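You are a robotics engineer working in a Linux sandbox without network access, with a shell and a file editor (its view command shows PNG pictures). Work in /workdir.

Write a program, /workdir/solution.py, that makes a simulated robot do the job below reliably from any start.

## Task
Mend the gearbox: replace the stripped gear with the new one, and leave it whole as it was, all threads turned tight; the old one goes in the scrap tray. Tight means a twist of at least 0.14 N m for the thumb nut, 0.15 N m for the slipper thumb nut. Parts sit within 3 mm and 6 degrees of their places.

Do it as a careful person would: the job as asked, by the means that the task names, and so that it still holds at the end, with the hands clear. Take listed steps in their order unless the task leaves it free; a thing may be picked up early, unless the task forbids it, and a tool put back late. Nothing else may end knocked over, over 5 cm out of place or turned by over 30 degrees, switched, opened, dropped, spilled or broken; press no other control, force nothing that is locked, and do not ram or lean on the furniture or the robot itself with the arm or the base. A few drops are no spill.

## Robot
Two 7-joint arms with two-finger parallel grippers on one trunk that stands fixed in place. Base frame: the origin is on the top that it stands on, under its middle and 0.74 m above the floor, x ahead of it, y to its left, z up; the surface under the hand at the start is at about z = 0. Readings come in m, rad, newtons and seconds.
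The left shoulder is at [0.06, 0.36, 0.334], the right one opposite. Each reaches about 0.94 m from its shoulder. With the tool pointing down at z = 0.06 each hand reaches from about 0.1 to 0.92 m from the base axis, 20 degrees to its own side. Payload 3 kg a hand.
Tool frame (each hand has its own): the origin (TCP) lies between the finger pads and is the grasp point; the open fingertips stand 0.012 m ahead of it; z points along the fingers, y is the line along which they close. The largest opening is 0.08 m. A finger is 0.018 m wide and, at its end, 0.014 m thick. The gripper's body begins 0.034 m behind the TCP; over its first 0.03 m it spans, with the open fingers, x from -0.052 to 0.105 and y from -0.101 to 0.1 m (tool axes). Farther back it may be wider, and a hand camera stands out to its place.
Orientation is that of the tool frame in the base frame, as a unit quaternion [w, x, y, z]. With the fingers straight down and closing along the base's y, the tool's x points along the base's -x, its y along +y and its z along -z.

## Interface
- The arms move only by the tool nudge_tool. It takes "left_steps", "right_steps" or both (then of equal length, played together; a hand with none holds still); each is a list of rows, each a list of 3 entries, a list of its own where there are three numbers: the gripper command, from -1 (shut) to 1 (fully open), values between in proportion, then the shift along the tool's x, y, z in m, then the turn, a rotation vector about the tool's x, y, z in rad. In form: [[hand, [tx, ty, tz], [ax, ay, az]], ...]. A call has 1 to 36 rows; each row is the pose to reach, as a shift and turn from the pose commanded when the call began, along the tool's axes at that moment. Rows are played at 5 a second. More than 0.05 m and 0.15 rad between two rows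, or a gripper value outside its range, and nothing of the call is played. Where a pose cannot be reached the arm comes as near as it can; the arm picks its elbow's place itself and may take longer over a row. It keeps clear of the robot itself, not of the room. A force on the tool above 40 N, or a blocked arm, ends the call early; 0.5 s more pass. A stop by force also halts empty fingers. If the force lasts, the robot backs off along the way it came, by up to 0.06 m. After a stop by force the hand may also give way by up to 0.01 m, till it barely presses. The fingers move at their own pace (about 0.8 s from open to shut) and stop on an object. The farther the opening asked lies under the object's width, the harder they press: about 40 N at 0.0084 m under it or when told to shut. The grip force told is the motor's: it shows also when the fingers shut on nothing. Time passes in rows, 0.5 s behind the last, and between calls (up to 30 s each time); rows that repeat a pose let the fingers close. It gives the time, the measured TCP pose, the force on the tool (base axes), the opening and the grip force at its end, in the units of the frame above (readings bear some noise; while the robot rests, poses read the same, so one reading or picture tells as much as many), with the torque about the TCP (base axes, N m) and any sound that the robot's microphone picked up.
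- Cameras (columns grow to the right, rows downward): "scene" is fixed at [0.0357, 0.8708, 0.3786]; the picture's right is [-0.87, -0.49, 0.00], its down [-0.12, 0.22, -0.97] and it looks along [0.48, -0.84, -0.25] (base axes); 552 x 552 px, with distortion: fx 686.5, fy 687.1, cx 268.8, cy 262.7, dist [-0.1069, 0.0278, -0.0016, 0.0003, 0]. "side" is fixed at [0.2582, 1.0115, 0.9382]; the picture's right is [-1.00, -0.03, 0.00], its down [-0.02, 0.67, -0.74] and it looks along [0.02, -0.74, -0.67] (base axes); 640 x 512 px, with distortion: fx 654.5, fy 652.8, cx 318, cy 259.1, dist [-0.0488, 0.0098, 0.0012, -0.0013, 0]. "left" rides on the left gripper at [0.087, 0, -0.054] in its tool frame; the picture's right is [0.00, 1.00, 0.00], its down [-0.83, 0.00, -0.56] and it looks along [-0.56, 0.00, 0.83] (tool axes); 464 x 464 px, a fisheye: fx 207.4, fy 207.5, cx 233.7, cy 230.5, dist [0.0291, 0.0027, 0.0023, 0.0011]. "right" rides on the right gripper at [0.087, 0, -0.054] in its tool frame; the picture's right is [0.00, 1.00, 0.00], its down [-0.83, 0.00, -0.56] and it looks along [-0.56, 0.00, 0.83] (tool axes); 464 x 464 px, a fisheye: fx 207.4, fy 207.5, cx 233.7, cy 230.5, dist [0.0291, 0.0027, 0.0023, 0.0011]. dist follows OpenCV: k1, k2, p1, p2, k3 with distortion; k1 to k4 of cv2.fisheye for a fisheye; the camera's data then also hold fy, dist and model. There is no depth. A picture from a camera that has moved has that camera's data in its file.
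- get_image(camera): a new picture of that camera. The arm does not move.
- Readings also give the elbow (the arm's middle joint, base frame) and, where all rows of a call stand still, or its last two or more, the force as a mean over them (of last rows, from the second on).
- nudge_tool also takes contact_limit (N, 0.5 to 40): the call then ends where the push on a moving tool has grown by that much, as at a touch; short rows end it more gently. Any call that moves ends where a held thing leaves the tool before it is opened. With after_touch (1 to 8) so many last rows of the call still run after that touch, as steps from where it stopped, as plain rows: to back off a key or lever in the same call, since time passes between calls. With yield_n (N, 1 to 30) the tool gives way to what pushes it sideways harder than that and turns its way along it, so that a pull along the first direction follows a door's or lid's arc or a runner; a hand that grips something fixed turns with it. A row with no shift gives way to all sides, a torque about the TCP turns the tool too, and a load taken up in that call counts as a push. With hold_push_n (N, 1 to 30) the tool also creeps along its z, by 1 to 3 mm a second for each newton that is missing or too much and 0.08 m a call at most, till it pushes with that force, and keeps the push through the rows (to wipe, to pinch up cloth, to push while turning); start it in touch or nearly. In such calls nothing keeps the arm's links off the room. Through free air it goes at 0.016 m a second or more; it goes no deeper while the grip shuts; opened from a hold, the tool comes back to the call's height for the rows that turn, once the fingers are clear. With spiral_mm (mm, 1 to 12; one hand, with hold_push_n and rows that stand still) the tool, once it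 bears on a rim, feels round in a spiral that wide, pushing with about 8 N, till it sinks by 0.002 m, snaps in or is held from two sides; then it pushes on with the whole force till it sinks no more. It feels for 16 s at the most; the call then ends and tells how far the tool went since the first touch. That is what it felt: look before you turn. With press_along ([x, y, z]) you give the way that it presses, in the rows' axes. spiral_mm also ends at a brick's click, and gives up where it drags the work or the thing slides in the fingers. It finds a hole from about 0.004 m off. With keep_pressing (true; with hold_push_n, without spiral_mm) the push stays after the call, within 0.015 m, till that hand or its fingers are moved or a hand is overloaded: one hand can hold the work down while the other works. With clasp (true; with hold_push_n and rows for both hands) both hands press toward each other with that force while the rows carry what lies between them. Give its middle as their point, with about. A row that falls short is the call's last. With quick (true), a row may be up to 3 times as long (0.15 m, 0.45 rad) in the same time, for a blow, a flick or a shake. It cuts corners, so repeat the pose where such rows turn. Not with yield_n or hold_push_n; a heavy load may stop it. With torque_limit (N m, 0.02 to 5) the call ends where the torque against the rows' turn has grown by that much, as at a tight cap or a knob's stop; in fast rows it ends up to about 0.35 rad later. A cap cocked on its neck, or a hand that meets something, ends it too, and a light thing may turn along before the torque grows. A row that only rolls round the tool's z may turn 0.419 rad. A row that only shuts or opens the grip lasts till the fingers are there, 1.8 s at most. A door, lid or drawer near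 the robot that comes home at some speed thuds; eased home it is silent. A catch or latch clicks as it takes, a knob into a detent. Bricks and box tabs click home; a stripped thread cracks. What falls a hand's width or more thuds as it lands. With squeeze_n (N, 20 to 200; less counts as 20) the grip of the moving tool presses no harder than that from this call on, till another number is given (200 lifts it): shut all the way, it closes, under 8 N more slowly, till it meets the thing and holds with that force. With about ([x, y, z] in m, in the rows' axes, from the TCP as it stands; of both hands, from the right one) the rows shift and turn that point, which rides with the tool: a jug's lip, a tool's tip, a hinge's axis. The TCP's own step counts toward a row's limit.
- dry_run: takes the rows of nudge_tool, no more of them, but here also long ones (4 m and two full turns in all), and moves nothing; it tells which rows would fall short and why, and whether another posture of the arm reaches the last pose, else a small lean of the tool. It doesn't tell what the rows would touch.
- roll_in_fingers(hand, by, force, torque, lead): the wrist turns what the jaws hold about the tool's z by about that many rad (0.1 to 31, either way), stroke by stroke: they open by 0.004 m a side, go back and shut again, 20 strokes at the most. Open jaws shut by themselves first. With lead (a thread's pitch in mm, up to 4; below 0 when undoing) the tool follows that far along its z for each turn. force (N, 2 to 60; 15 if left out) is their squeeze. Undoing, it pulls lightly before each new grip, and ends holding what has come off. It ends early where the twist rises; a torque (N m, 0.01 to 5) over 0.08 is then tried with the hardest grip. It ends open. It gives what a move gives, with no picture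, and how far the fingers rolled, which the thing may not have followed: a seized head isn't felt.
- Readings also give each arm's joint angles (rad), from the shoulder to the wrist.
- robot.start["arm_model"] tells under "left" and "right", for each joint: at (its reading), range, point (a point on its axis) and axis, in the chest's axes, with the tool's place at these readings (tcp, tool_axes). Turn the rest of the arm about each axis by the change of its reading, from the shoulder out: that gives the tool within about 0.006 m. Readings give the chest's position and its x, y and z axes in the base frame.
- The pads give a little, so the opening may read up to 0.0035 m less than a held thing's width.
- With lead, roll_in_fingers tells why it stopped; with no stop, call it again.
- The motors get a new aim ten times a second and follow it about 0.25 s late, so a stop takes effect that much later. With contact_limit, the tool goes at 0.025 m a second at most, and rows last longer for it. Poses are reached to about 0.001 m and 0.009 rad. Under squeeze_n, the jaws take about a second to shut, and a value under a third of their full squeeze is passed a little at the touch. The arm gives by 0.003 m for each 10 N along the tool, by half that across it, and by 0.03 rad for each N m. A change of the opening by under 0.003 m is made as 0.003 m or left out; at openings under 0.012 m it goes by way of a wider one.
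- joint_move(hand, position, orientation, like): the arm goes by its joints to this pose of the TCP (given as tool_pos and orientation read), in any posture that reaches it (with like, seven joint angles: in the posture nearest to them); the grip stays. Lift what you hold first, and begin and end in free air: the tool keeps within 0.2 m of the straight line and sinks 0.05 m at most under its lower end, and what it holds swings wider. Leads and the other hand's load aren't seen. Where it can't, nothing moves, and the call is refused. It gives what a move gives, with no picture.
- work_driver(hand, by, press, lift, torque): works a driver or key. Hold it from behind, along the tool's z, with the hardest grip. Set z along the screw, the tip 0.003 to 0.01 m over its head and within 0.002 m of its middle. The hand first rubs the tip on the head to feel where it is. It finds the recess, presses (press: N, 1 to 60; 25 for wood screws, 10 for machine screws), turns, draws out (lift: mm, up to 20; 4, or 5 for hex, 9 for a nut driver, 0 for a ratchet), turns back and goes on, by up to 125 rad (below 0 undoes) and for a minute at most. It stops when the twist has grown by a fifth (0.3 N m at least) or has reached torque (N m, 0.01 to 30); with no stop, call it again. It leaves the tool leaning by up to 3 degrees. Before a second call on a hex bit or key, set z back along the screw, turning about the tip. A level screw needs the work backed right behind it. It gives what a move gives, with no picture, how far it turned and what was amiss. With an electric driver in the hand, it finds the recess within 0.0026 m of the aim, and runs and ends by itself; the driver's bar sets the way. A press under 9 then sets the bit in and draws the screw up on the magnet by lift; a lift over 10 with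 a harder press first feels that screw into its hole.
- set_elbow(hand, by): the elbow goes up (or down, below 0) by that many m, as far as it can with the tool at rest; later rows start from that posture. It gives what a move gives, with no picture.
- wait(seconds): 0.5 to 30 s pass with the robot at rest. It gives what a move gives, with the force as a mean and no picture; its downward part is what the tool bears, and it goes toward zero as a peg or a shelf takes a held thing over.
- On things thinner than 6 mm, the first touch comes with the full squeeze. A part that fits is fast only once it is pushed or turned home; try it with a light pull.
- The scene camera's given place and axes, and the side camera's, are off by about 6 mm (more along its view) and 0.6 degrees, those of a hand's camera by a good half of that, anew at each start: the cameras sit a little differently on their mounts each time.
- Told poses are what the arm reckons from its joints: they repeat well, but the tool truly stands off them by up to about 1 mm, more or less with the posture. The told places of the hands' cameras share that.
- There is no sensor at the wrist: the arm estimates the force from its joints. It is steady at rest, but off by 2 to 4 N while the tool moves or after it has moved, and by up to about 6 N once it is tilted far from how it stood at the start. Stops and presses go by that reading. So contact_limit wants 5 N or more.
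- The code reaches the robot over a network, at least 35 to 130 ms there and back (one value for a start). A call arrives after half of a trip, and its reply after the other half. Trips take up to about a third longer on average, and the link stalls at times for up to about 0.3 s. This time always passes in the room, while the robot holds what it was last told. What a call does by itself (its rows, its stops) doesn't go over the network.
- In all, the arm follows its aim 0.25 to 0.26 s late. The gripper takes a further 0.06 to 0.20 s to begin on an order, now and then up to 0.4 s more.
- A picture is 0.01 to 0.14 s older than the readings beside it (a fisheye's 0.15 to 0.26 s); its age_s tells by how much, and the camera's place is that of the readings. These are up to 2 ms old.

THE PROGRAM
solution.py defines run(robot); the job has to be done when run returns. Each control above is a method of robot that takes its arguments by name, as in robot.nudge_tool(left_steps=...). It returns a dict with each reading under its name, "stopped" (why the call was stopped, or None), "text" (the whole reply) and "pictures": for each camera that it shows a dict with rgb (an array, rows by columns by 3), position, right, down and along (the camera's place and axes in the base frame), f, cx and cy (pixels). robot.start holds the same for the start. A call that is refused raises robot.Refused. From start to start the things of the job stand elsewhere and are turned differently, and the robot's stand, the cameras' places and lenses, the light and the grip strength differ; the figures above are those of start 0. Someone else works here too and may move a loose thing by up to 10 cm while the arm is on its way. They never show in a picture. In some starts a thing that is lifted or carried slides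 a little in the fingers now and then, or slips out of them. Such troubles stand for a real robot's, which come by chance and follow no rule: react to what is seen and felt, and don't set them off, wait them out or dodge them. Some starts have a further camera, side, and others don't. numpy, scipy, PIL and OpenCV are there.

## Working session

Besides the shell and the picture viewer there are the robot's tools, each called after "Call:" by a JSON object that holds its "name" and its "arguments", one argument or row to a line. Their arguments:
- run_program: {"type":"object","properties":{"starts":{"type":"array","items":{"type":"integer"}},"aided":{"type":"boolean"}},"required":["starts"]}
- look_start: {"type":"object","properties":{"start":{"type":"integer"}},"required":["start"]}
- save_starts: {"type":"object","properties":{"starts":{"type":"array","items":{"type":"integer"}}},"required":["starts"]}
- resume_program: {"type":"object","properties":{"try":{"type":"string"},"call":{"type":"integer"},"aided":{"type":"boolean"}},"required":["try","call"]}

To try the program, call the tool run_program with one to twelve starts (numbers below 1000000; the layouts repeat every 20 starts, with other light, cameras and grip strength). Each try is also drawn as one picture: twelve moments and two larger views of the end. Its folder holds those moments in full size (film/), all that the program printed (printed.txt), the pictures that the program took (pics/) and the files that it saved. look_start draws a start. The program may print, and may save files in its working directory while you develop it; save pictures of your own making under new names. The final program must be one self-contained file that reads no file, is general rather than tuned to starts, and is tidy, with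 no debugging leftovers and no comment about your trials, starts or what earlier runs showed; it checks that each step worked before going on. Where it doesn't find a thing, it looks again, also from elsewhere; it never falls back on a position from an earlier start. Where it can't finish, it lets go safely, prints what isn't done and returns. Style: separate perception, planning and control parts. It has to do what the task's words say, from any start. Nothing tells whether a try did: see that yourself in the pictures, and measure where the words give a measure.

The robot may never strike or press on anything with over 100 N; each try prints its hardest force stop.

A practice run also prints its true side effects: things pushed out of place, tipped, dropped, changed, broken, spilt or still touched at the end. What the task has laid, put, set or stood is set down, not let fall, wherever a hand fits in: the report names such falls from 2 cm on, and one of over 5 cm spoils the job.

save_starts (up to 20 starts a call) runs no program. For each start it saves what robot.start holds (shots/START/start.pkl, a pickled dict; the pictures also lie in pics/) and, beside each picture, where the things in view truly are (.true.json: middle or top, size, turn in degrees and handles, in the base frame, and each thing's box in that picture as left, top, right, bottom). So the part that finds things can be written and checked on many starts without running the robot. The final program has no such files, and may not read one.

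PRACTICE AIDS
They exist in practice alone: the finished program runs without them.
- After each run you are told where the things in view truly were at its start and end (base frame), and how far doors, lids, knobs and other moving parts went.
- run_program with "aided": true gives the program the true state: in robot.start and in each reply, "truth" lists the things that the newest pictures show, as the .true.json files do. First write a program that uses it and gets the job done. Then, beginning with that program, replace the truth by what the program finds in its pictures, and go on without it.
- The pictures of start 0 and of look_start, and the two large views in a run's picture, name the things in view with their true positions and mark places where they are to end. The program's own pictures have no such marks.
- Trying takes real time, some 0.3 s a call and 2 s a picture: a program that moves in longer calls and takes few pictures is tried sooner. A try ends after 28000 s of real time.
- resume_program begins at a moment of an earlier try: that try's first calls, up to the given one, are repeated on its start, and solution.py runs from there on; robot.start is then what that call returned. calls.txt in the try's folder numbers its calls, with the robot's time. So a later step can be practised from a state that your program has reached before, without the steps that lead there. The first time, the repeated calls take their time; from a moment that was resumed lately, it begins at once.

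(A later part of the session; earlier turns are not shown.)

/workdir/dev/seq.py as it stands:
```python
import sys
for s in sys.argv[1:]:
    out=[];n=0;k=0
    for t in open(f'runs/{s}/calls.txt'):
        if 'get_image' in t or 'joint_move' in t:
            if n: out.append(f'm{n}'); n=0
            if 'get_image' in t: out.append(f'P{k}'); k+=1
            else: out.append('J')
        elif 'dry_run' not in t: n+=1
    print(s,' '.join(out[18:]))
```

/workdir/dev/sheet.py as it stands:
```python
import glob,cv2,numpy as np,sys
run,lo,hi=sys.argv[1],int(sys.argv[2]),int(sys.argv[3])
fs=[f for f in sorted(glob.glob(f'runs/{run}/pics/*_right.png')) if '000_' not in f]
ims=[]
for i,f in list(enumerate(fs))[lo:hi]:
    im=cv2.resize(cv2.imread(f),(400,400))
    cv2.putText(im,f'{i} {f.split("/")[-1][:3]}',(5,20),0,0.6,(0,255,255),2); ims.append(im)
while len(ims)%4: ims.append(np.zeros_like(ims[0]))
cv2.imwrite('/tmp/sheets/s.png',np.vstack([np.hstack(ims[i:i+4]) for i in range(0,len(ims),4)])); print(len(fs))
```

Call:
{"name": "run_program", "arguments": {
  "starts": [340,341,342,343,344,345,346,347,348,349,350,351],
  "aided": false
}}

```text
start 340: the program ran to its end; ended at 1083 s after 607 calls; force stops 0; side effects: none; picture: runs/045_start340/film.png
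truly, at the start (base frame, m): differential gear middle [0.31, 0.194, 0.034], turned -90.0 degrees; new gear middle [0.335, 0.323, 0.009], turned 172.0 degrees; gear cover middle [0.31, 0.165, 0.037], turned -90.0 degrees; slipper spur gear middle [0.31, 0.131, 0.062], turned -90.0 degrees; pressure plate middle [0.31, 0.131, 0.071], turned -90.0 degrees; slipper spring middle [0.31, 0.131, 0.083], turned -90.0 degrees; thumb nut middle [0.31, 0.24, 0.055], turned -90.0 degrees; thumb nut middle [0.31, 0.09, 0.055], turned -90.0 degrees; slipper thumb nut middle [0.31, 0.131, 0.097], turned -90.0 degrees; scrap tray top [0.359, -0.05, 0.004], turned 129.0 degrees; gearbox leaflet middle [0.594, 0.204, 0.133], turned -85.0 degrees; scrap tray middle [0.359, -0.05, 0.011], turned 129.0 degrees; red lead middle [0.425, -0.194, 0.003]; red plug middle [0.447, -0.27, 0.006], turned -179.0 degrees; black lead middle [0.335, -0.194, 0.003]; red plug middle [0.403, -0.27, 0.006], turned -179.0 degrees
truly, at the end (base frame, m): differential gear middle [0.31, 0.194, 0.034], turned -90.0 degrees; new gear middle [0.31, 0.154, 0.031], turned -139.0 degrees; gear cover middle [0.31, 0.165, 0.037], turned -90.0 degrees; slipper spur gear middle [0.31, 0.131, 0.062], turned -76.0 degrees; pressure plate middle [0.31, 0.131, 0.071], turned -104.0 degrees; slipper spring middle [0.31, 0.129, 0.083], turned -92.0 degrees; thumb nut middle [0.31, 0.24, 0.055], turned -19.0 degrees; thumb nut middle [0.31, 0.09, 0.055], turned -81.0 degrees; slipper thumb nut middle [0.31, 0.131, 0.097], turned 109.0 degrees; stripped gear middle [0.357, -0.05, 0.013], turned -122.0 degrees; scrap tray top [0.359, -0.05, 0.004], turned 129.0 degrees; scrap tray middle [0.359, -0.05, 0.011],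 turned 129.0 degrees; black lead middle [0.335, -0.194, 0.003]; red lead middle [0.425, -0.194, 0.003]; white lead middle [0.245, -0.194, 0.003]; black plug middle [0.357, -0.27, 0.006], turned -179.0 degrees
Starting over with the gear cover: the right hand did not get to [0.15  0.122 0.02 ].
The gearbox is mended and the stripped gear is in the scrap tray.

start 341: the program ran to its end; ended at 534 s after 508 calls; force stops 0; side effects: none; picture: runs/045_start341/film.png
truly, at the start (base frame, m): differential gear middle [0.31, 0.294, 0.034], turned -90.0 degrees; new gear middle [0.17, 0.014, 0.009], turned -155.0 degrees; gear cover middle [0.31, 0.265, 0.037], turned -90.0 degrees; inner slipper plate middle [0.31, 0.231, 0.053], turned -90.0 degrees; slipper spur gear middle [0.31, 0.231, 0.062], turned -90.0 degrees; pressure plate middle [0.31, 0.231, 0.071], turned -90.0 degrees; slipper spring middle [0.31, 0.231, 0.083], turned -90.0 degrees; thumb nut middle [0.31, 0.34, 0.055], turned -90.0 degrees; thumb nut middle [0.31, 0.19, 0.055], turned -90.0 degrees; slipper thumb nut middle [0.31, 0.231, 0.097], turned -90.0 degrees; scrap tray top [0.159, 0.178, 0.004], turned 112.0 degrees; gearbox leaflet middle [0.53, 0.287, 0.133], turned -86.0 degrees; orange t-shirt middle [0.601, 0.69, 0.039], its own corners (two of the hem, then the upper outer ends) [[0.681, 0.686, 0.006], [0.606, 0.667, 0.005], [0.584, 0.789, 0.005], [0.662, 0.617, 0.007]], the middle of its top edge [0.51, 0.743, 0.005], 17% lying open; red lead middle [0.425, -0.094, 0.003]; laundry tub middle [0.61, 0.7, 0.045], turned -90.0 degrees; red plug middle [0.447, -0.17, 0.006], turned -179.0 degrees
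truly, at the end (base frame, m): differential gear middle [0.31, 0.294, 0.034], turned -90.0 degrees; new gear middle [0.17, 0.014, 0.009], turned -155.0 degrees; gear cover middle [0.361, 0.09, 0.011], turned 60.0 degrees; slipper spur gear middle [0.409, 0.02, 0.004], turned -90.0 degrees; pressure plate middle [0.259, 0.05, 0.005], turned -90.0 degrees; slipper spring middle [0.22, 0.099, 0.007], turned -90.0 degrees; thumb nut middle [0.259, -0.01, 0.007], turned -7.0 degrees; thumb nut middle [0.17, 0.08, 0.007], turned -48.0 degrees; slipper thumb nut middle [0.29, 0.1, 0.007], turned -34.0 degrees; stripped gear middle [0.244, 0.316, 0.013], turned -89.0 degrees; scrap tray top [0.159, 0.178, 0.004], turned 112.0 degrees; scrap tray middle [0.159, 0.178, 0.011], turned 112.0 degrees; gearbox leaflet middle [0.53, 0.287, 0.133], turned -86.0 degrees
Starting over with the stripped gear: the fingers are empty.
Stopped: the stripped gear could not be set upright.
Not done: put the stripped gear in the scrap tray; fit the new gear; fit the gear cover; fit the thumb nut by the slipper; fit the thumb nut by the differential; fit the inner slipper plate; fit the spur gear; fit the pressure plate; fit the slipper spring; fit the slipper thumb nut; check the result.

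start 342: the program ran to its end; ended at 1026 s after 541 calls; force stops 0; side effects: none; picture: runs/045_start342/film.png
truly, at the start (base frame, m): differential gear middle [0.31, 0.194, 0.034], turned -90.0 degrees; new gear middle [0.373, 0.014, 0.009], turned -7.0 degrees; gear cover middle [0.31, 0.165, 0.037], turned -90.0 degrees; slipper spur gear middle [0.31, 0.131, 0.062], turned -90.0 degrees; pressure plate middle [0.31, 0.131, 0.071], turned -90.0 degrees; slipper spring middle [0.31, 0.131, 0.083], turned -90.0 degrees; thumb nut middle [0.31, 0.24, 0.055], turned -90.0 degrees; thumb nut middle [0.31, 0.09, 0.055], turned -90.0 degrees; slipper thumb nut middle [0.31, 0.131, 0.097], turned -90.0 degrees; scrap tray top [0.126, 0.023, 0.004], turned -165.0 degrees; gearbox leaflet middle [0.565, 0.112, 0.133], turned -85.0 degrees; orange t-shirt middle [0.601, 0.59, 0.039], its own corners (two of the hem, then the upper outer ends) [[0.681, 0.586, 0.006], [0.606, 0.567, 0.005], [0.584, 0.689, 0.005], [0.662, 0.517, 0.007]], the middle of its top edge [0.511, 0.643, 0.005], 17% lying open; laundry tub middle [0.61, 0.6, 0.045], turned -90.0 degrees; red lead middle [0.425, -0.194, 0.003]
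truly, at the end (base frame, m): differential gear middle [0.31, 0.194, 0.034], turned -90.0 degrees; new gear middle [0.31, 0.154, 0.031], turned -49.0 degrees; gear cover middle [0.31, 0.165, 0.037], turned -90.0 degrees; slipper spur gear middle [0.31, 0.131, 0.062], turned -90.0 degrees; pressure plate middle [0.31, 0.131, 0.071], turned -90.0 degrees; slipper spring middle [0.31, 0.129, 0.083], turned -90.0 degrees; thumb nut middle [0.31, 0.24, 0.055], turned -12.0 degrees; thumb nut middle [0.31, 0.09, 0.055], turned -77.0 degrees; slipper thumb nut middle [0.31, 0.131, 0.097], turned 165.0 degrees; stripped gear middle [0.126, 0.025, 0.013], turned -55.0 degrees; scrap tray top [0.126, 0.023, 0.004], turned -165.0 degrees; scrap tray middle [0.126, 0.023, 0.011], turned -165.0 degrees; white lead middle [0.245, -0.194, 0.003]; black lead middle [0.335, -0.194, 0.003]; white plug middle [0.223, -0.268, 0.006], turned -137.0 degrees; white plug middle [0.267, -0.268, 0.006], turned -148.0 degrees
The gearbox is mended and the stripped gear is in the scrap tray.

start 343: the program ran to its end; ended at 1406 s after 830 calls; force stops 0; side effects: none; picture: runs/045_start343/film.png
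truly, at the start (base frame, m): differential gear middle [0.31, 0.194, 0.034], turned -90.0 degrees; new gear middle [0.248, 0.193, 0.009], turned -81.0 degrees; gear cover middle [0.31, 0.165, 0.037], turned -90.0 degrees; inner slipper plate middle [0.31, 0.131, 0.053], turned -90.0 degrees; slipper spur gear middle [0.31, 0.131, 0.062], turned -90.0 degrees; pressure plate middle [0.31, 0.131, 0.071], turned -90.0 degrees; slipper spring middle [0.31, 0.131, 0.083], turned -90.0 degrees; thumb nut middle [0.31, 0.24, 0.055], turned -90.0 degrees; thumb nut middle [0.31, 0.09, 0.055], turned -90.0 degrees; slipper thumb nut middle [0.31, 0.131, 0.097], turned -90.0 degrees; scrap tray top [0.373, -0.002, 0.004], turned 39.0 degrees; gearbox leaflet middle [0.586, 0.159, 0.133], turned -90.0 degrees; orange t-shirt middle [0.601, 0.59, 0.039], its own corners (two of the hem, then the upper outer ends) [[0.682, 0.585, 0.006], [0.606, 0.567, 0.005], [0.585, 0.688, 0.005], [0.662, 0.517, 0.007]], the middle of its top edge [0.511, 0.643, 0.005], 17% lying open; laundry tub middle [0.61, 0.6, 0.045], turned -90.0 degrees; red lead middle [0.425, -0.194, 0.003]; red plug middle [0.447, -0.27, 0.006], turned -179.0 degrees
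truly, at the end (base frame, m): differential gear middle [0.31, 0.194, 0.034], turned -90.0 degrees; new gear middle [0.31, 0.154, 0.031], turned -170.0 degrees; gear cover middle [0.31, 0.165, 0.037], turned -90.0 degrees; inner slipper plate middle [0.31, 0.131, 0.053], turned -90.0 degrees; slipper spur gear middle [0.31, 0.131, 0.062], turned -95.0 degrees; pressure plate middle [0.31, 0.131, 0.071], turned -90.0 degrees; slipper spring middle [0.31, 0.129, 0.083], turned -90.0 degrees; thumb nut middle [0.31, 0.09, 0.055], turned 15.0 degrees; thumb nut middle [0.31, 0.24, 0.055], turned 83.0 degrees; slipper thumb nut middle [0.31, 0.131, 0.097], turned 119.0 degrees; stripped gear middle [0.372, -0.002, 0.013], turned -71.0 degrees; scrap tray top [0.373, -0.002, 0.004], turned 39.0 degrees; scrap tray middle [0.373, -0.002, 0.011], turned 39.0 degrees; black lead middle [0.335, -0.194, 0.003]; red lead middle [0.425, -0.194, 0.003]; gearbox leaflet middle [0.586, 0.159, 0.133], turned -90.0 degrees
Starting over with the thumb nut by the slipper: the fingers are empty.
Starting over with the thumb nut by the differential: the thumb nut by the differential does not take the thread.
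Starting over with the thumb nut by the differential: the fingers are empty.
Starting over with the thumb nut by the differential: the thumb nut by the differential does not take the thread.
The gearbox is mended and the stripped gear is in the scrap tray.

start 344: the program ran to its end; ended at 1249 s after 690 calls; force stops 3, the hardest at 40 N; side effects: none; picture: runs/045_start344/film.png
truly, at the start (base frame, m): differential gear middle [0.31, 0.194, 0.034], turned -90.0 degrees; new gear middle [0.334, -0.125, 0.009], turned -105.0 degrees; gear cover middle [0.31, 0.165, 0.037], turned -90.0 degrees; slipper spur gear middle [0.31, 0.131, 0.062], turned -90.0 degrees; pressure plate middle [0.31, 0.131, 0.071], turned -90.0 degrees; slipper spring middle [0.31, 0.131, 0.083], turned -90.0 degrees; thumb nut middle [0.31, 0.24, 0.055], turned -90.0 degrees; thumb nut middle [0.31, 0.09, 0.055], turned -90.0 degrees; slipper thumb nut middle [0.31, 0.131, 0.097], turned -90.0 degrees; scrap tray top [0.156, 0.082, 0.004], turned -75.0 degrees; gearbox leaflet middle [0.494, 0.112, 0.133], turned -89.0 degrees; orange t-shirt middle [0.601, 0.59, 0.039], its own corners (two of the hem, then the upper outer ends) [[0.681, 0.586, 0.006], [0.606, 0.567, 0.005], [0.584, 0.689, 0.005], [0.662, 0.517, 0.007]], the middle of its top edge [0.511, 0.643, 0.005], 17% lying open; laundry tub middle [0.61, 0.6, 0.045], turned -90.0 degrees; red lead middle [0.425, -0.194, 0.003]; red plug middle [0.447, -0.27, 0.006], turned -179.0 degrees; black lead middle [0.335, -0.194, 0.003]
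truly, at the end (base frame, m): differential gear middle [0.31, 0.194, 0.034], turned -90.0 degrees; new gear middle [0.31, 0.154, 0.031], turned -45.0 degrees; gear cover middle [0.31, 0.165, 0.037], turned -90.0 degrees; slipper spur gear middle [0.31, 0.131, 0.062], turned 97.0 degrees; pressure plate middle [0.31, 0.131, 0.071], turned -108.0 degrees; slipper spring middle [0.31, 0.13, 0.083], turned -75.0 degrees; thumb nut middle [0.31, 0.24, 0.055], turned -42.0 degrees; thumb nut middle [0.31, 0.09, 0.055], turned -91.0 degrees; slipper thumb nut middle [0.31, 0.131, 0.097], turned -177.0 degrees; stripped gear middle [0.157, 0.083, 0.013], turned -145.0 degrees; scrap tray top [0.156, 0.082, 0.004], turned -75.0 degrees; scrap tray middle [0.156, 0.082, 0.011], turned -75.0 degrees; gearbox leaflet middle [0.494, 0.112, 0.133], turned -89.0 degrees; white lead middle [0.245, -0.194, 0.003]; black lead middle [0.335, -0.194, 0.003]; white plug middle [0.223, -0.268, 0.006], turned -137.0 degrees
Starting over with the spur gear: the fingers are empty.
Starting over with the slipper thumb nut: the slipper thumb nut does not go home.
Starting over with the slipper thumb nut: the part sits askew in the fingers.
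Starting over with the slipper thumb nut: the part sits askew in the fingers.
The gearbox is mended and the stripped gear is in the scrap tray.

start 345: the program ran to its end; ended at 1021 s after 552 calls; force stops 0; side effects: none; picture: runs/045_start345/film.png
truly, at the start (base frame, m): differential gear middle [0.31, 0.194, 0.034], turned -90.0 degrees; new gear middle [0.153, -0.083, 0.009], turned 113.0 degrees; gear cover middle [0.31, 0.165, 0.037], turned -90.0 degrees; slipper spur gear middle [0.31, 0.131, 0.062], turned -90.0 degrees; pressure plate middle [0.31, 0.131, 0.071], turned -90.0 degrees; slipper spring middle [0.31, 0.131, 0.083], turned -90.0 degrees; thumb nut middle [0.31, 0.24, 0.055], turned -90.0 degrees; thumb nut middle [0.31, 0.09, 0.055], turned -90.0 degrees; slipper thumb nut middle [0.31, 0.131, 0.097], turned -90.0 degrees; scrap tray top [0.164, 0.103, 0.004], turned -21.0 degrees; gearbox leaflet middle [0.546, 0.109, 0.133], turned -90.0 degrees; orange t-shirt middle [0.601, 0.59, 0.039], its own corners (two of the hem, then the upper outer ends) [[0.682, 0.585, 0.006], [0.606, 0.567, 0.005], [0.585, 0.688, 0.005], [0.662, 0.517, 0.007]], the middle of its top edge [0.511, 0.643, 0.005], 17% lying open; laundry tub middle [0.61, 0.6, 0.045], turned -90.0 degrees; red lead middle [0.425, -0.194, 0.003]
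truly, at the end (base frame, m): differential gear middle [0.31, 0.194, 0.034], turned -90.0 degrees; new gear middle [0.31, 0.154, 0.031], turned 137.0 degrees; gear cover middle [0.31, 0.165, 0.037], turned -90.0 degrees; slipper spur gear middle [0.31, 0.131, 0.062], turned -34.0 degrees; pressure plate middle [0.31, 0.131, 0.071], turned -104.0 degrees; slipper spring middle [0.311, 0.129, 0.083], turned -90.0 degrees; thumb nut middle [0.31, 0.24, 0.055], turned 96.0 degrees; thumb nut middle [0.31, 0.09, 0.055], turned -79.0 degrees; slipper thumb nut middle [0.31, 0.131, 0.097], turned 68.0 degrees; stripped gear middle [0.164, 0.104, 0.013], turned -91.0 degrees; scrap tray top [0.164, 0.103, 0.004], turned -21.0 degrees; scrap tray middle [0.164, 0.103, 0.011], turned -21.0 degrees; white lead middle [0.245, -0.194, 0.003]; gearbox leaflet middle [0.546, 0.109, 0.133], turned -90.0 degrees; black lead middle [0.335, -0.194, 0.003]; white plug middle [0.223, -0.268, 0.006], turned -137.0 degrees
Starting over with the thumb nut by the slipper: the fingers are empty.
The gearbox is mended and the stripped gear is in the scrap tray.

start 346: the program ran to its end; ended at 1039 s after 565 calls; force stops 0; side effects: none; picture: runs/045_start346/film.png
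truly, at the start (base frame, m): differential gear middle [0.31, 0.194, 0.034], turned -90.0 degrees; new gear middle [0.193, -0.02, 0.009], turned 63.0 degrees; gear cover middle [0.31, 0.165, 0.037], turned -90.0 degrees; slipper spur gear middle [0.31, 0.131, 0.062], turned -90.0 degrees; pressure plate middle [0.31, 0.131, 0.071], turned -90.0 degrees; slipper spring middle [0.31, 0.131, 0.083], turned -90.0 degrees; thumb nut middle [0.31, 0.24, 0.055], turned -90.0 degrees; thumb nut middle [0.31, 0.09, 0.055], turned -90.0 degrees; slipper thumb nut middle [0.31, 0.131, 0.097], turned -90.0 degrees; scrap tray top [0.313, -0.042, 0.004], turned 115.0 degrees; orange t-shirt middle [0.601, 0.59, 0.039], its own corners (two of the hem, then the upper outer ends) [[0.682, 0.585, 0.006], [0.606, 0.567, 0.005], [0.585, 0.688, 0.005], [0.662, 0.517, 0.007]], the middle of its top edge [0.511, 0.643, 0.005], 17% lying open; gearbox leaflet middle [0.581, 0.098, 0.133], turned -94.0 degrees; laundry tub middle [0.61, 0.6, 0.045], turned -90.0 degrees
truly, at the end (base frame, m): differential gear middle [0.31, 0.194, 0.034], turned -90.0 degrees; new gear middle [0.31, 0.154, 0.031], turned 154.0 degrees; gear cover middle [0.31, 0.165, 0.037], turned -90.0 degrees; slipper spur gear middle [0.31, 0.131, 0.062], turned -59.0 degrees; pressure plate middle [0.31, 0.131, 0.071], turned -126.0 degrees; slipper spring middle [0.31, 0.13, 0.083], turned -130.0 degrees; thumb nut middle [0.31, 0.24, 0.055], turned -16.0 degrees; thumb nut middle [0.31, 0.09, 0.055], turned -68.0 degrees; slipper thumb nut middle [0.31, 0.131, 0.097], turned 110.0 degrees; stripped gear middle [0.313, -0.042, 0.013], turned -135.0 degrees; scrap tray top [0.313, -0.042, 0.004], turned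 115.0 degrees; scrap tray middle [0.313, -0.042, 0.011], turned 115.0 degrees; black lead middle [0.335, -0.194, 0.003]; white lead middle [0.245, -0.194, 0.003]; red lead middle [0.425, -0.194, 0.003]; black plug middle [0.313, -0.27, 0.006], turned -179.0 degrees
Starting over with the pressure plate: the fingers are empty.
The gearbox is mended and the stripped gear is in the scrap tray.

start 347: the program ran to its end; ended at 985 s after 536 calls; force stops 0; side effects: none; picture: runs/045_start347/film.png
truly, at the start (base frame, m): differential gear middle [0.31, 0.244, 0.034], turned -90.0 degrees; new gear middle [0.291, -0.124, 0.009], turned -76.0 degrees; gear cover middle [0.31, 0.215, 0.037], turned -90.0 degrees; inner slipper plate middle [0.31, 0.181, 0.053], turned -90.0 degrees; slipper spur gear middle [0.31, 0.181, 0.062], turned -90.0 degrees; pressure plate middle [0.31, 0.181, 0.071], turned -90.0 degrees; slipper spring middle [0.31, 0.181, 0.083], turned -90.0 degrees; thumb nut middle [0.31, 0.29, 0.055], turned -90.0 degrees; thumb nut middle [0.31, 0.14, 0.055], turned -90.0 degrees; slipper thumb nut middle [0.31, 0.181, 0.097], turned -90.0 degrees; scrap tray top [0.301, 0.0, 0.004], turned -25.0 degrees; orange t-shirt middle [0.601, 0.64, 0.039], its own corners (two of the hem, then the upper outer ends) [[0.681, 0.636, 0.006], [0.606, 0.617, 0.005], [0.584, 0.739, 0.005], [0.662, 0.567, 0.007]], the middle of its top edge [0.511, 0.693, 0.005], 17% lying open; gearbox leaflet middle [0.609, 0.267, 0.133], turned -91.0 degrees; laundry tub middle [0.61, 0.65, 0.045], turned -90.0 degrees; red lead middle [0.425, -0.144, 0.003]; red plug middle [0.447, -0.22, 0.006], turned -179.0 degrees
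truly, at the end (base frame, m): differential gear middle [0.31, 0.244, 0.034], turned -90.0 degrees; new gear middle [0.31, 0.204, 0.031], turned 15.0 degrees; gear cover middle [0.31, 0.216, 0.037], turned -90.0 degrees; inner slipper plate middle [0.31, 0.181, 0.053], turned 134.0 degrees; slipper spur gear middle [0.31, 0.181, 0.062], turned -90.0 degrees; pressure plate middle [0.31, 0.181, 0.071], turned -90.0 degrees; slipper spring middle [0.31, 0.179, 0.083], turned -90.0 degrees; thumb nut middle [0.31, 0.29, 0.055], turned -23.0 degrees; thumb nut middle [0.31, 0.14, 0.055], turned -96.0 degrees; slipper thumb nut middle [0.31, 0.181, 0.097], turned 122.0 degrees; stripped gear middle [0.3, 0.0, 0.013], turned -96.0 degrees; scrap tray top [0.301, 0.0, 0.004], turned -25.0 degrees; scrap tray middle [0.301, 0.0, 0.011], turned -25.0 degrees; black lead middle [0.335, -0.144, 0.003]; white lead middle [0.245, -0.144, 0.003]; red lead middle [0.425, -0.144, 0.003]
Starting over with the inner slipper plate: the fingers are empty.
The gearbox is mended and the stripped gear is in the scrap tray.

start 348: the program ran to its end; ended at 1015 s after 614 calls; force stops 0; side effects: none; picture: runs/045_start348/film.png
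truly, at the start (base frame, m): differential gear middle [0.26, 0.244, 0.034], turned -90.0 degrees; new gear middle [0.089, 0.166, 0.009], turned -137.0 degrees; gear cover middle [0.26, 0.215, 0.037], turned -90.0 degrees; inner slipper plate middle [0.26, 0.181, 0.053], turned -90.0 degrees; slipper spur gear middle [0.26, 0.181, 0.062], turned -90.0 degrees; pressure plate middle [0.26, 0.181, 0.071], turned -90.0 degrees; slipper spring middle [0.26, 0.181, 0.083], turned -90.0 degrees; thumb nut middle [0.26, 0.29, 0.055], turned -90.0 degrees; thumb nut middle [0.26, 0.14, 0.055], turned -90.0 degrees; slipper thumb nut middle [0.26, 0.181, 0.097], turned -90.0 degrees; scrap tray top [0.239, -0.023, 0.004], turned 41.0 degrees; gearbox leaflet middle [0.502, 0.164, 0.133], turned -75.0 degrees; orange t-shirt middle [0.551, 0.64, 0.039], its own corners (two of the hem, then the upper outer ends) [[0.632, 0.635, 0.006], [0.556, 0.617, 0.005], [0.535, 0.738, 0.005], [0.612, 0.567, 0.007]], the middle of its top edge [0.461, 0.693, 0.005], 17% lying open; laundry tub middle [0.56, 0.65, 0.045], turned -90.0 degrees; red lead middle [0.375, -0.144, 0.003]; red plug middle [0.397, -0.22, 0.006], turned -179.0 degrees
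truly, at the end (base frame, m): differential gear middle [0.26, 0.244, 0.034], turned -90.0 degrees; new gear middle [0.26, 0.204, 0.031], turned 73.0 degrees; gear cover middle [0.26, 0.215, 0.037], turned -90.0 degrees; inner slipper plate middle [0.26, 0.181, 0.053], turned -89.0 degrees; slipper spur gear middle [0.26, 0.181, 0.062], turned -103.0 degrees; pressure plate middle [0.26, 0.181, 0.071], turned -105.0 degrees; slipper spring middle [0.26, 0.179, 0.083], turned -91.0 degrees; thumb nut middle [0.26, 0.29, 0.055], turned -40.0 degrees; thumb nut middle [0.26, 0.14, 0.055], turned -84.0 degrees; slipper thumb nut middle [0.26, 0.181, 0.097], turned 136.0 degrees; stripped gear middle [0.239, -0.023, 0.013], turned -68.0 degrees; scrap tray top [0.239, -0.023, 0.004], turned 41.0 degrees; scrap tray middle [0.239, -0.023, 0.011], turned 41.0 degrees; white lead middle [0.195, -0.144, 0.003]; black lead middle [0.285, -0.144, 0.003]; red lead middle [0.375, -0.144, 0.003]
The gearbox is mended and the stripped gear is in the scrap tray.

start 349: the program ran to its end; ended at 1141 s after 603 calls; force stops 0; side effects: none; picture: runs/045_start349/film.png
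truly, at the start (base frame, m): differential gear middle [0.26, 0.194, 0.034], turned -90.0 degrees; new gear middle [0.204, 0.003, 0.009], turned 83.0 degrees; gear cover middle [0.26, 0.165, 0.037], turned -90.0 degrees; slipper spur gear middle [0.26, 0.131, 0.062], turned -90.0 degrees; pressure plate middle [0.26, 0.131, 0.071], turned -90.0 degrees; slipper spring middle [0.26, 0.131, 0.083], turned -90.0 degrees; thumb nut middle [0.26, 0.24, 0.055], turned -90.0 degrees; thumb nut middle [0.26, 0.09, 0.055], turned -90.0 degrees; slipper thumb nut middle [0.26, 0.131, 0.097], turned -90.0 degrees; scrap tray top [0.096, 0.164, 0.004], turned 64.0 degrees; gearbox leaflet middle [0.516, 0.189, 0.133], turned -86.0 degrees; orange t-shirt middle [0.551, 0.59, 0.039], its own corners (two of the hem, then the upper outer ends) [[0.632, 0.585, 0.006], [0.556, 0.567, 0.005], [0.535, 0.688, 0.005], [0.612, 0.517, 0.007]], the middle of its top edge [0.461, 0.643, 0.005], 17% lying open; laundry tub middle [0.56, 0.6, 0.045], turned -90.0 degrees
truly, at the end (base frame, m): differential gear middle [0.26, 0.194, 0.034], turned -90.0 degrees; new gear middle [0.26, 0.154, 0.031], turned 76.0 degrees; gear cover middle [0.26, 0.165, 0.037], turned -90.0 degrees; slipper spur gear middle [0.26, 0.131, 0.062], turned -90.0 degrees; pressure plate middle [0.26, 0.131, 0.071], turned -61.0 degrees; slipper spring middle [0.26, 0.129, 0.083], turned -121.0 degrees; thumb nut middle [0.26, 0.24, 0.055], turned -29.0 degrees; thumb nut middle [0.26, 0.09, 0.055], turned -88.0 degrees; slipper thumb nut middle [0.26, 0.131, 0.097], turned 83.0 degrees; stripped gear middle [0.094, 0.165, 0.013], turned -46.0 degrees; scrap tray top [0.096, 0.164, 0.004], turned 64.0 degrees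; scrap tray middle [0.096, 0.164, 0.011], turned 64.0 degrees; white lead middle [0.195, -0.194, 0.003]; gearbox leaflet middle [0.516, 0.189, 0.133], turned -86.0 degrees
Starting over with the gear cover: the fingers are empty.
Starting over with the pressure plate: the fingers are empty.
The gearbox is mended and the stripped gear is in the scrap tray.

start 350: the program ran to its end; ended at 1150 s after 706 calls; force stops 0; side effects: none; picture: runs/045_start350/film.png
truly, at the start (base frame, m): differential gear middle [0.31, 0.244, 0.034], turned -90.0 degrees; new gear middle [0.199, 0.076, 0.009], turned -8.0 degrees; gear cover middle [0.31, 0.215, 0.037], turned -90.0 degrees; slipper spur gear middle [0.31, 0.181, 0.062], turned -90.0 degrees; pressure plate middle [0.31, 0.181, 0.071], turned -90.0 degrees; slipper spring middle [0.31, 0.181, 0.083], turned -90.0 degrees; thumb nut middle [0.31, 0.29, 0.055], turned -90.0 degrees; thumb nut middle [0.31, 0.14, 0.055], turned -90.0 degrees; slipper thumb nut middle [0.31, 0.181, 0.097], turned -90.0 degrees; scrap tray top [0.369, -0.019, 0.004], turned 96.0 degrees; gearbox leaflet middle [0.609, 0.206, 0.133], turned -91.0 degrees; scrap tray middle [0.369, -0.019, 0.011], turned 96.0 degrees; red lead middle [0.425, -0.144, 0.003]
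truly, at the end (base frame, m): differential gear middle [0.31, 0.244, 0.034], turned -90.0 degrees; new gear middle [0.31, 0.204, 0.031], turned 51.0 degrees; gear cover middle [0.31, 0.215, 0.037], turned -90.0 degrees; slipper spur gear middle [0.31, 0.181, 0.062], turned -87.0 degrees; pressure plate middle [0.31, 0.181, 0.071], turned -64.0 degrees; slipper spring middle [0.31, 0.18, 0.083], turned -91.0 degrees; thumb nut middle [0.31, 0.29, 0.055], turned -31.0 degrees; thumb nut middle [0.31, 0.14, 0.055], turned -88.0 degrees; slipper thumb nut middle [0.31, 0.181, 0.097], turned 126.0 degrees; stripped gear middle [0.369, -0.018, 0.013], turned -154.0 degrees; scrap tray top [0.369, -0.019, 0.004], turned 96.0 degrees; scrap tray middle [0.369, -0.019, 0.011], turned 96.0 degrees; black lead middle [0.335, -0.144, 0.003]; red lead middle [0.425, -0.144, 0.003]; white lead middle [0.245, -0.144, 0.003]; black plug middle [0.357, -0.22, 0.006], turned -179.0 degrees
Starting over with the inner slipper plate: the fingers are empty.
The gearbox is mended and the stripped gear is in the scrap tray.

start 351: the program ran to its end; ended at 957 s after 510 calls; force stops 0; side effects: none; picture: runs/045_start351/film.png
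truly, at the start (base frame, m): differential gear middle [0.31, 0.194, 0.034], turned -90.0 degrees; new gear middle [0.424, 0.21, 0.009], turned 83.0 degrees; gear cover middle [0.31, 0.165, 0.037], turned -90.0 degrees; slipper spur gear middle [0.31, 0.131, 0.062], turned -90.0 degrees; pressure plate middle [0.31, 0.131, 0.071], turned -90.0 degrees; slipper spring middle [0.31, 0.131, 0.083], turned -90.0 degrees; thumb nut middle [0.31, 0.24, 0.055], turned -90.0 degrees; thumb nut middle [0.31, 0.09, 0.055], turned -90.0 degrees; slipper thumb nut middle [0.31, 0.131, 0.097], turned -90.0 degrees; scrap tray top [0.403, -0.061, 0.004], turned 172.0 degrees; gearbox leaflet middle [0.595, 0.131, 0.133], turned -93.0 degrees; scrap tray middle [0.403, -0.061, 0.011], turned 172.0 degrees; red lead middle [0.425, -0.194, 0.003]; red plug middle [0.447, -0.27, 0.006], turned -179.0 degrees; red plug middle [0.403, -0.27, 0.006], turned -179.0 degrees; orange t-shirt middle [0.601, 0.59, 0.039], its own corners (two of the hem, then the upper outer ends) [[0.682, 0.585, 0.006], [0.606, 0.567, 0.005], [0.585, 0.688, 0.005], [0.662, 0.517, 0.007]], the middle of its top edge [0.511, 0.643, 0.005], 17% lying open
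truly, at the end (base frame, m): differential gear middle [0.31, 0.194, 0.034], turned -90.0 degrees; new gear middle [0.31, 0.154, 0.031], turned 40.0 degrees; gear cover middle [0.31, 0.165, 0.037], turned -90.0 degrees; slipper spur gear middle [0.31, 0.131, 0.062], turned -90.0 degrees; pressure plate middle [0.31, 0.131, 0.071], turned -76.0 degrees; slipper spring middle [0.31, 0.129, 0.083], turned -90.0 degrees; thumb nut middle [0.31, 0.24, 0.055], turned 103.0 degrees; thumb nut middle [0.31, 0.09, 0.055], turned -85.0 degrees; slipper thumb nut middle [0.31, 0.131, 0.097], turned 98.0 degrees; stripped gear middle [0.404, -0.061, 0.013], turned -118.0 degrees; scrap tray top [0.403, -0.061, 0.004], turned 172.0 degrees; scrap tray middle [0.403, -0.061, 0.011], turned 172.0 degrees; red lead middle [0.425, -0.194, 0.003]; black lead middle [0.335, -0.194, 0.003]; red plug middle [0.403, -0.27, 0.006], turned -179.0 degrees; white lead middle [0.245, -0.194, 0.003]
The gearbox is mended and the stripped gear is in the scrap tray.
```

```bash
cd /workdir; python3 dev/seq.py 045_start341 045_start343 045_start344 045_start340; python3 dev/sheet.py 045_start341 15 35; sed -n '225,520p' runs/045_start341/calls.txt | awk '{printf "%s%s ", substr($4,1,1), ($4=="nudge_tool"?"@"$2:"")} END{print ""}'
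```

```text
045_start341 m20 P8 m11 P9 m11 P10 m13 P11 m15 P12 m26 P13 m38 P14 m12 P15 m14 P16 m1 P17 m1 P18 m1 P19 m1 P20 m1 P21 m1 P22 m1 P23
045_start343 m20 P8 m11 P9 m11 P10 m11 P11 m11 P12 m24 P13 m41 P14 m1 P15 m1 P16 m1 P17 m8 P18 m5 P19 m1 P20 m1 P21 m1 P22 m2 P23 m6 P24 m1 P25 m11 P26 m11 P27 m4 P28 m2 P29 m10 P30 m2 P31 m11 P32 m2 P33 m3 P34 m50 P35 m2 P36 m14 J m1 J m4 J J m8 J m1 P37 m1 P38 m1 P39 m1 P40 m2 P41 m8 P42 m1 P43 m1 P44 m1 P45 m1 P46 m1 P47 m1 P48 m1 P49 m2 P50 m13 J m1 J m4 J J m8 J m1 P51 m1 P52 m1 P53 m1 P54 m8 P55 m5 P56 m1 P57 m1 P58 m1 P59 m2 P60 m53 P61 m2 P62 m10 P63 m2 P64 m10 P65 m2 P66 m10 P67 m2 P68 m10 P69 m2 P70 m34 P71 m1 P72 m1 P73 m1 P74
045_start344 m20 P8 m13 P9 m11 P10 m11 P11 m15 P12 m24 P13 m38 P14 m11 P15 m11 P16 m4 P17 m2 P18 m12 P19 m2 P20 m11 P21 m2 P22 m46 P23 m2 J m2 P24 m53 P25 m2 P26 m12 P27 m4 P28 m7 P29 m1 P30 m1 P31 m1 P32 m2 P33 m10 P34 m2 P35 m10 P36 m2 P37 m10 P38 m4 P39 m15 P40 m1 P41 m1 P42 m1 P43 m41 P44 m1 P45 m1 P46 m1 P47 m13 P48 m1 P49 m1 P50 m1 P51 m47 P52 m1 P53 m1 P54 m1 P55
045_start340 m20 P8 m11 P9 m11 P10 m11 P11 m11 P12 m25 P13 m38 P14 m11 P15 m11 P16 m4 P17 m2 P18 m10 P19 m2 P20 m4 P21 m1 P22 m1 P23 m1 P24 m1 P25 m1 P26 m1 P27 m1 P28 m2 P29 m10 P30 m2 P31 m62 P32 m2 P33 m50 P34 m2 P35 m10 P36 m2 P37 m10 P38 m2 P39 m10 P40 m2 P41 m10 P42 m2 P43 m34 P44 m1 P45 m1 P46 m1 P47
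24
n@406.1 n@407.2 n@408.8 n@410.4 n@412.8 n@414.0 d d d d d d d d d d d n@417.6 n@419.1 n@420.4 d d n@422.4 g d d n@425.1 g d d n@427.8 g d d n@430.8 g d d n@448.8 g d d n@451.6 g d d n@454.5 g d d n@457.3 g d d d d d d d d d d d d d d d d d d d d d d d d d d d d d d d d d d d d d d d d d d n@492.3 n@494.8 n@499.4 n@501.8 n@503.4 n@506.8 d d d d d d d d d d d d d d d d d d d d d d d d d d d d d d d d d d d d d d d d d d d d d d d d d d d d d d d d d d d d d d d d d d d d d d d d d d d d d d d d d d d d d d d d d d d d d d d d d d d d d d d d d d d d d d d d d d d d d d d d d d d d d d d d d d d d d d d d d d d d d d d d d d d d d d d d d d d d d d d d d d d d d d d d d d d d d d d d d d d d n@529.8 n@531.0 n@532.4 n@533.7 
```

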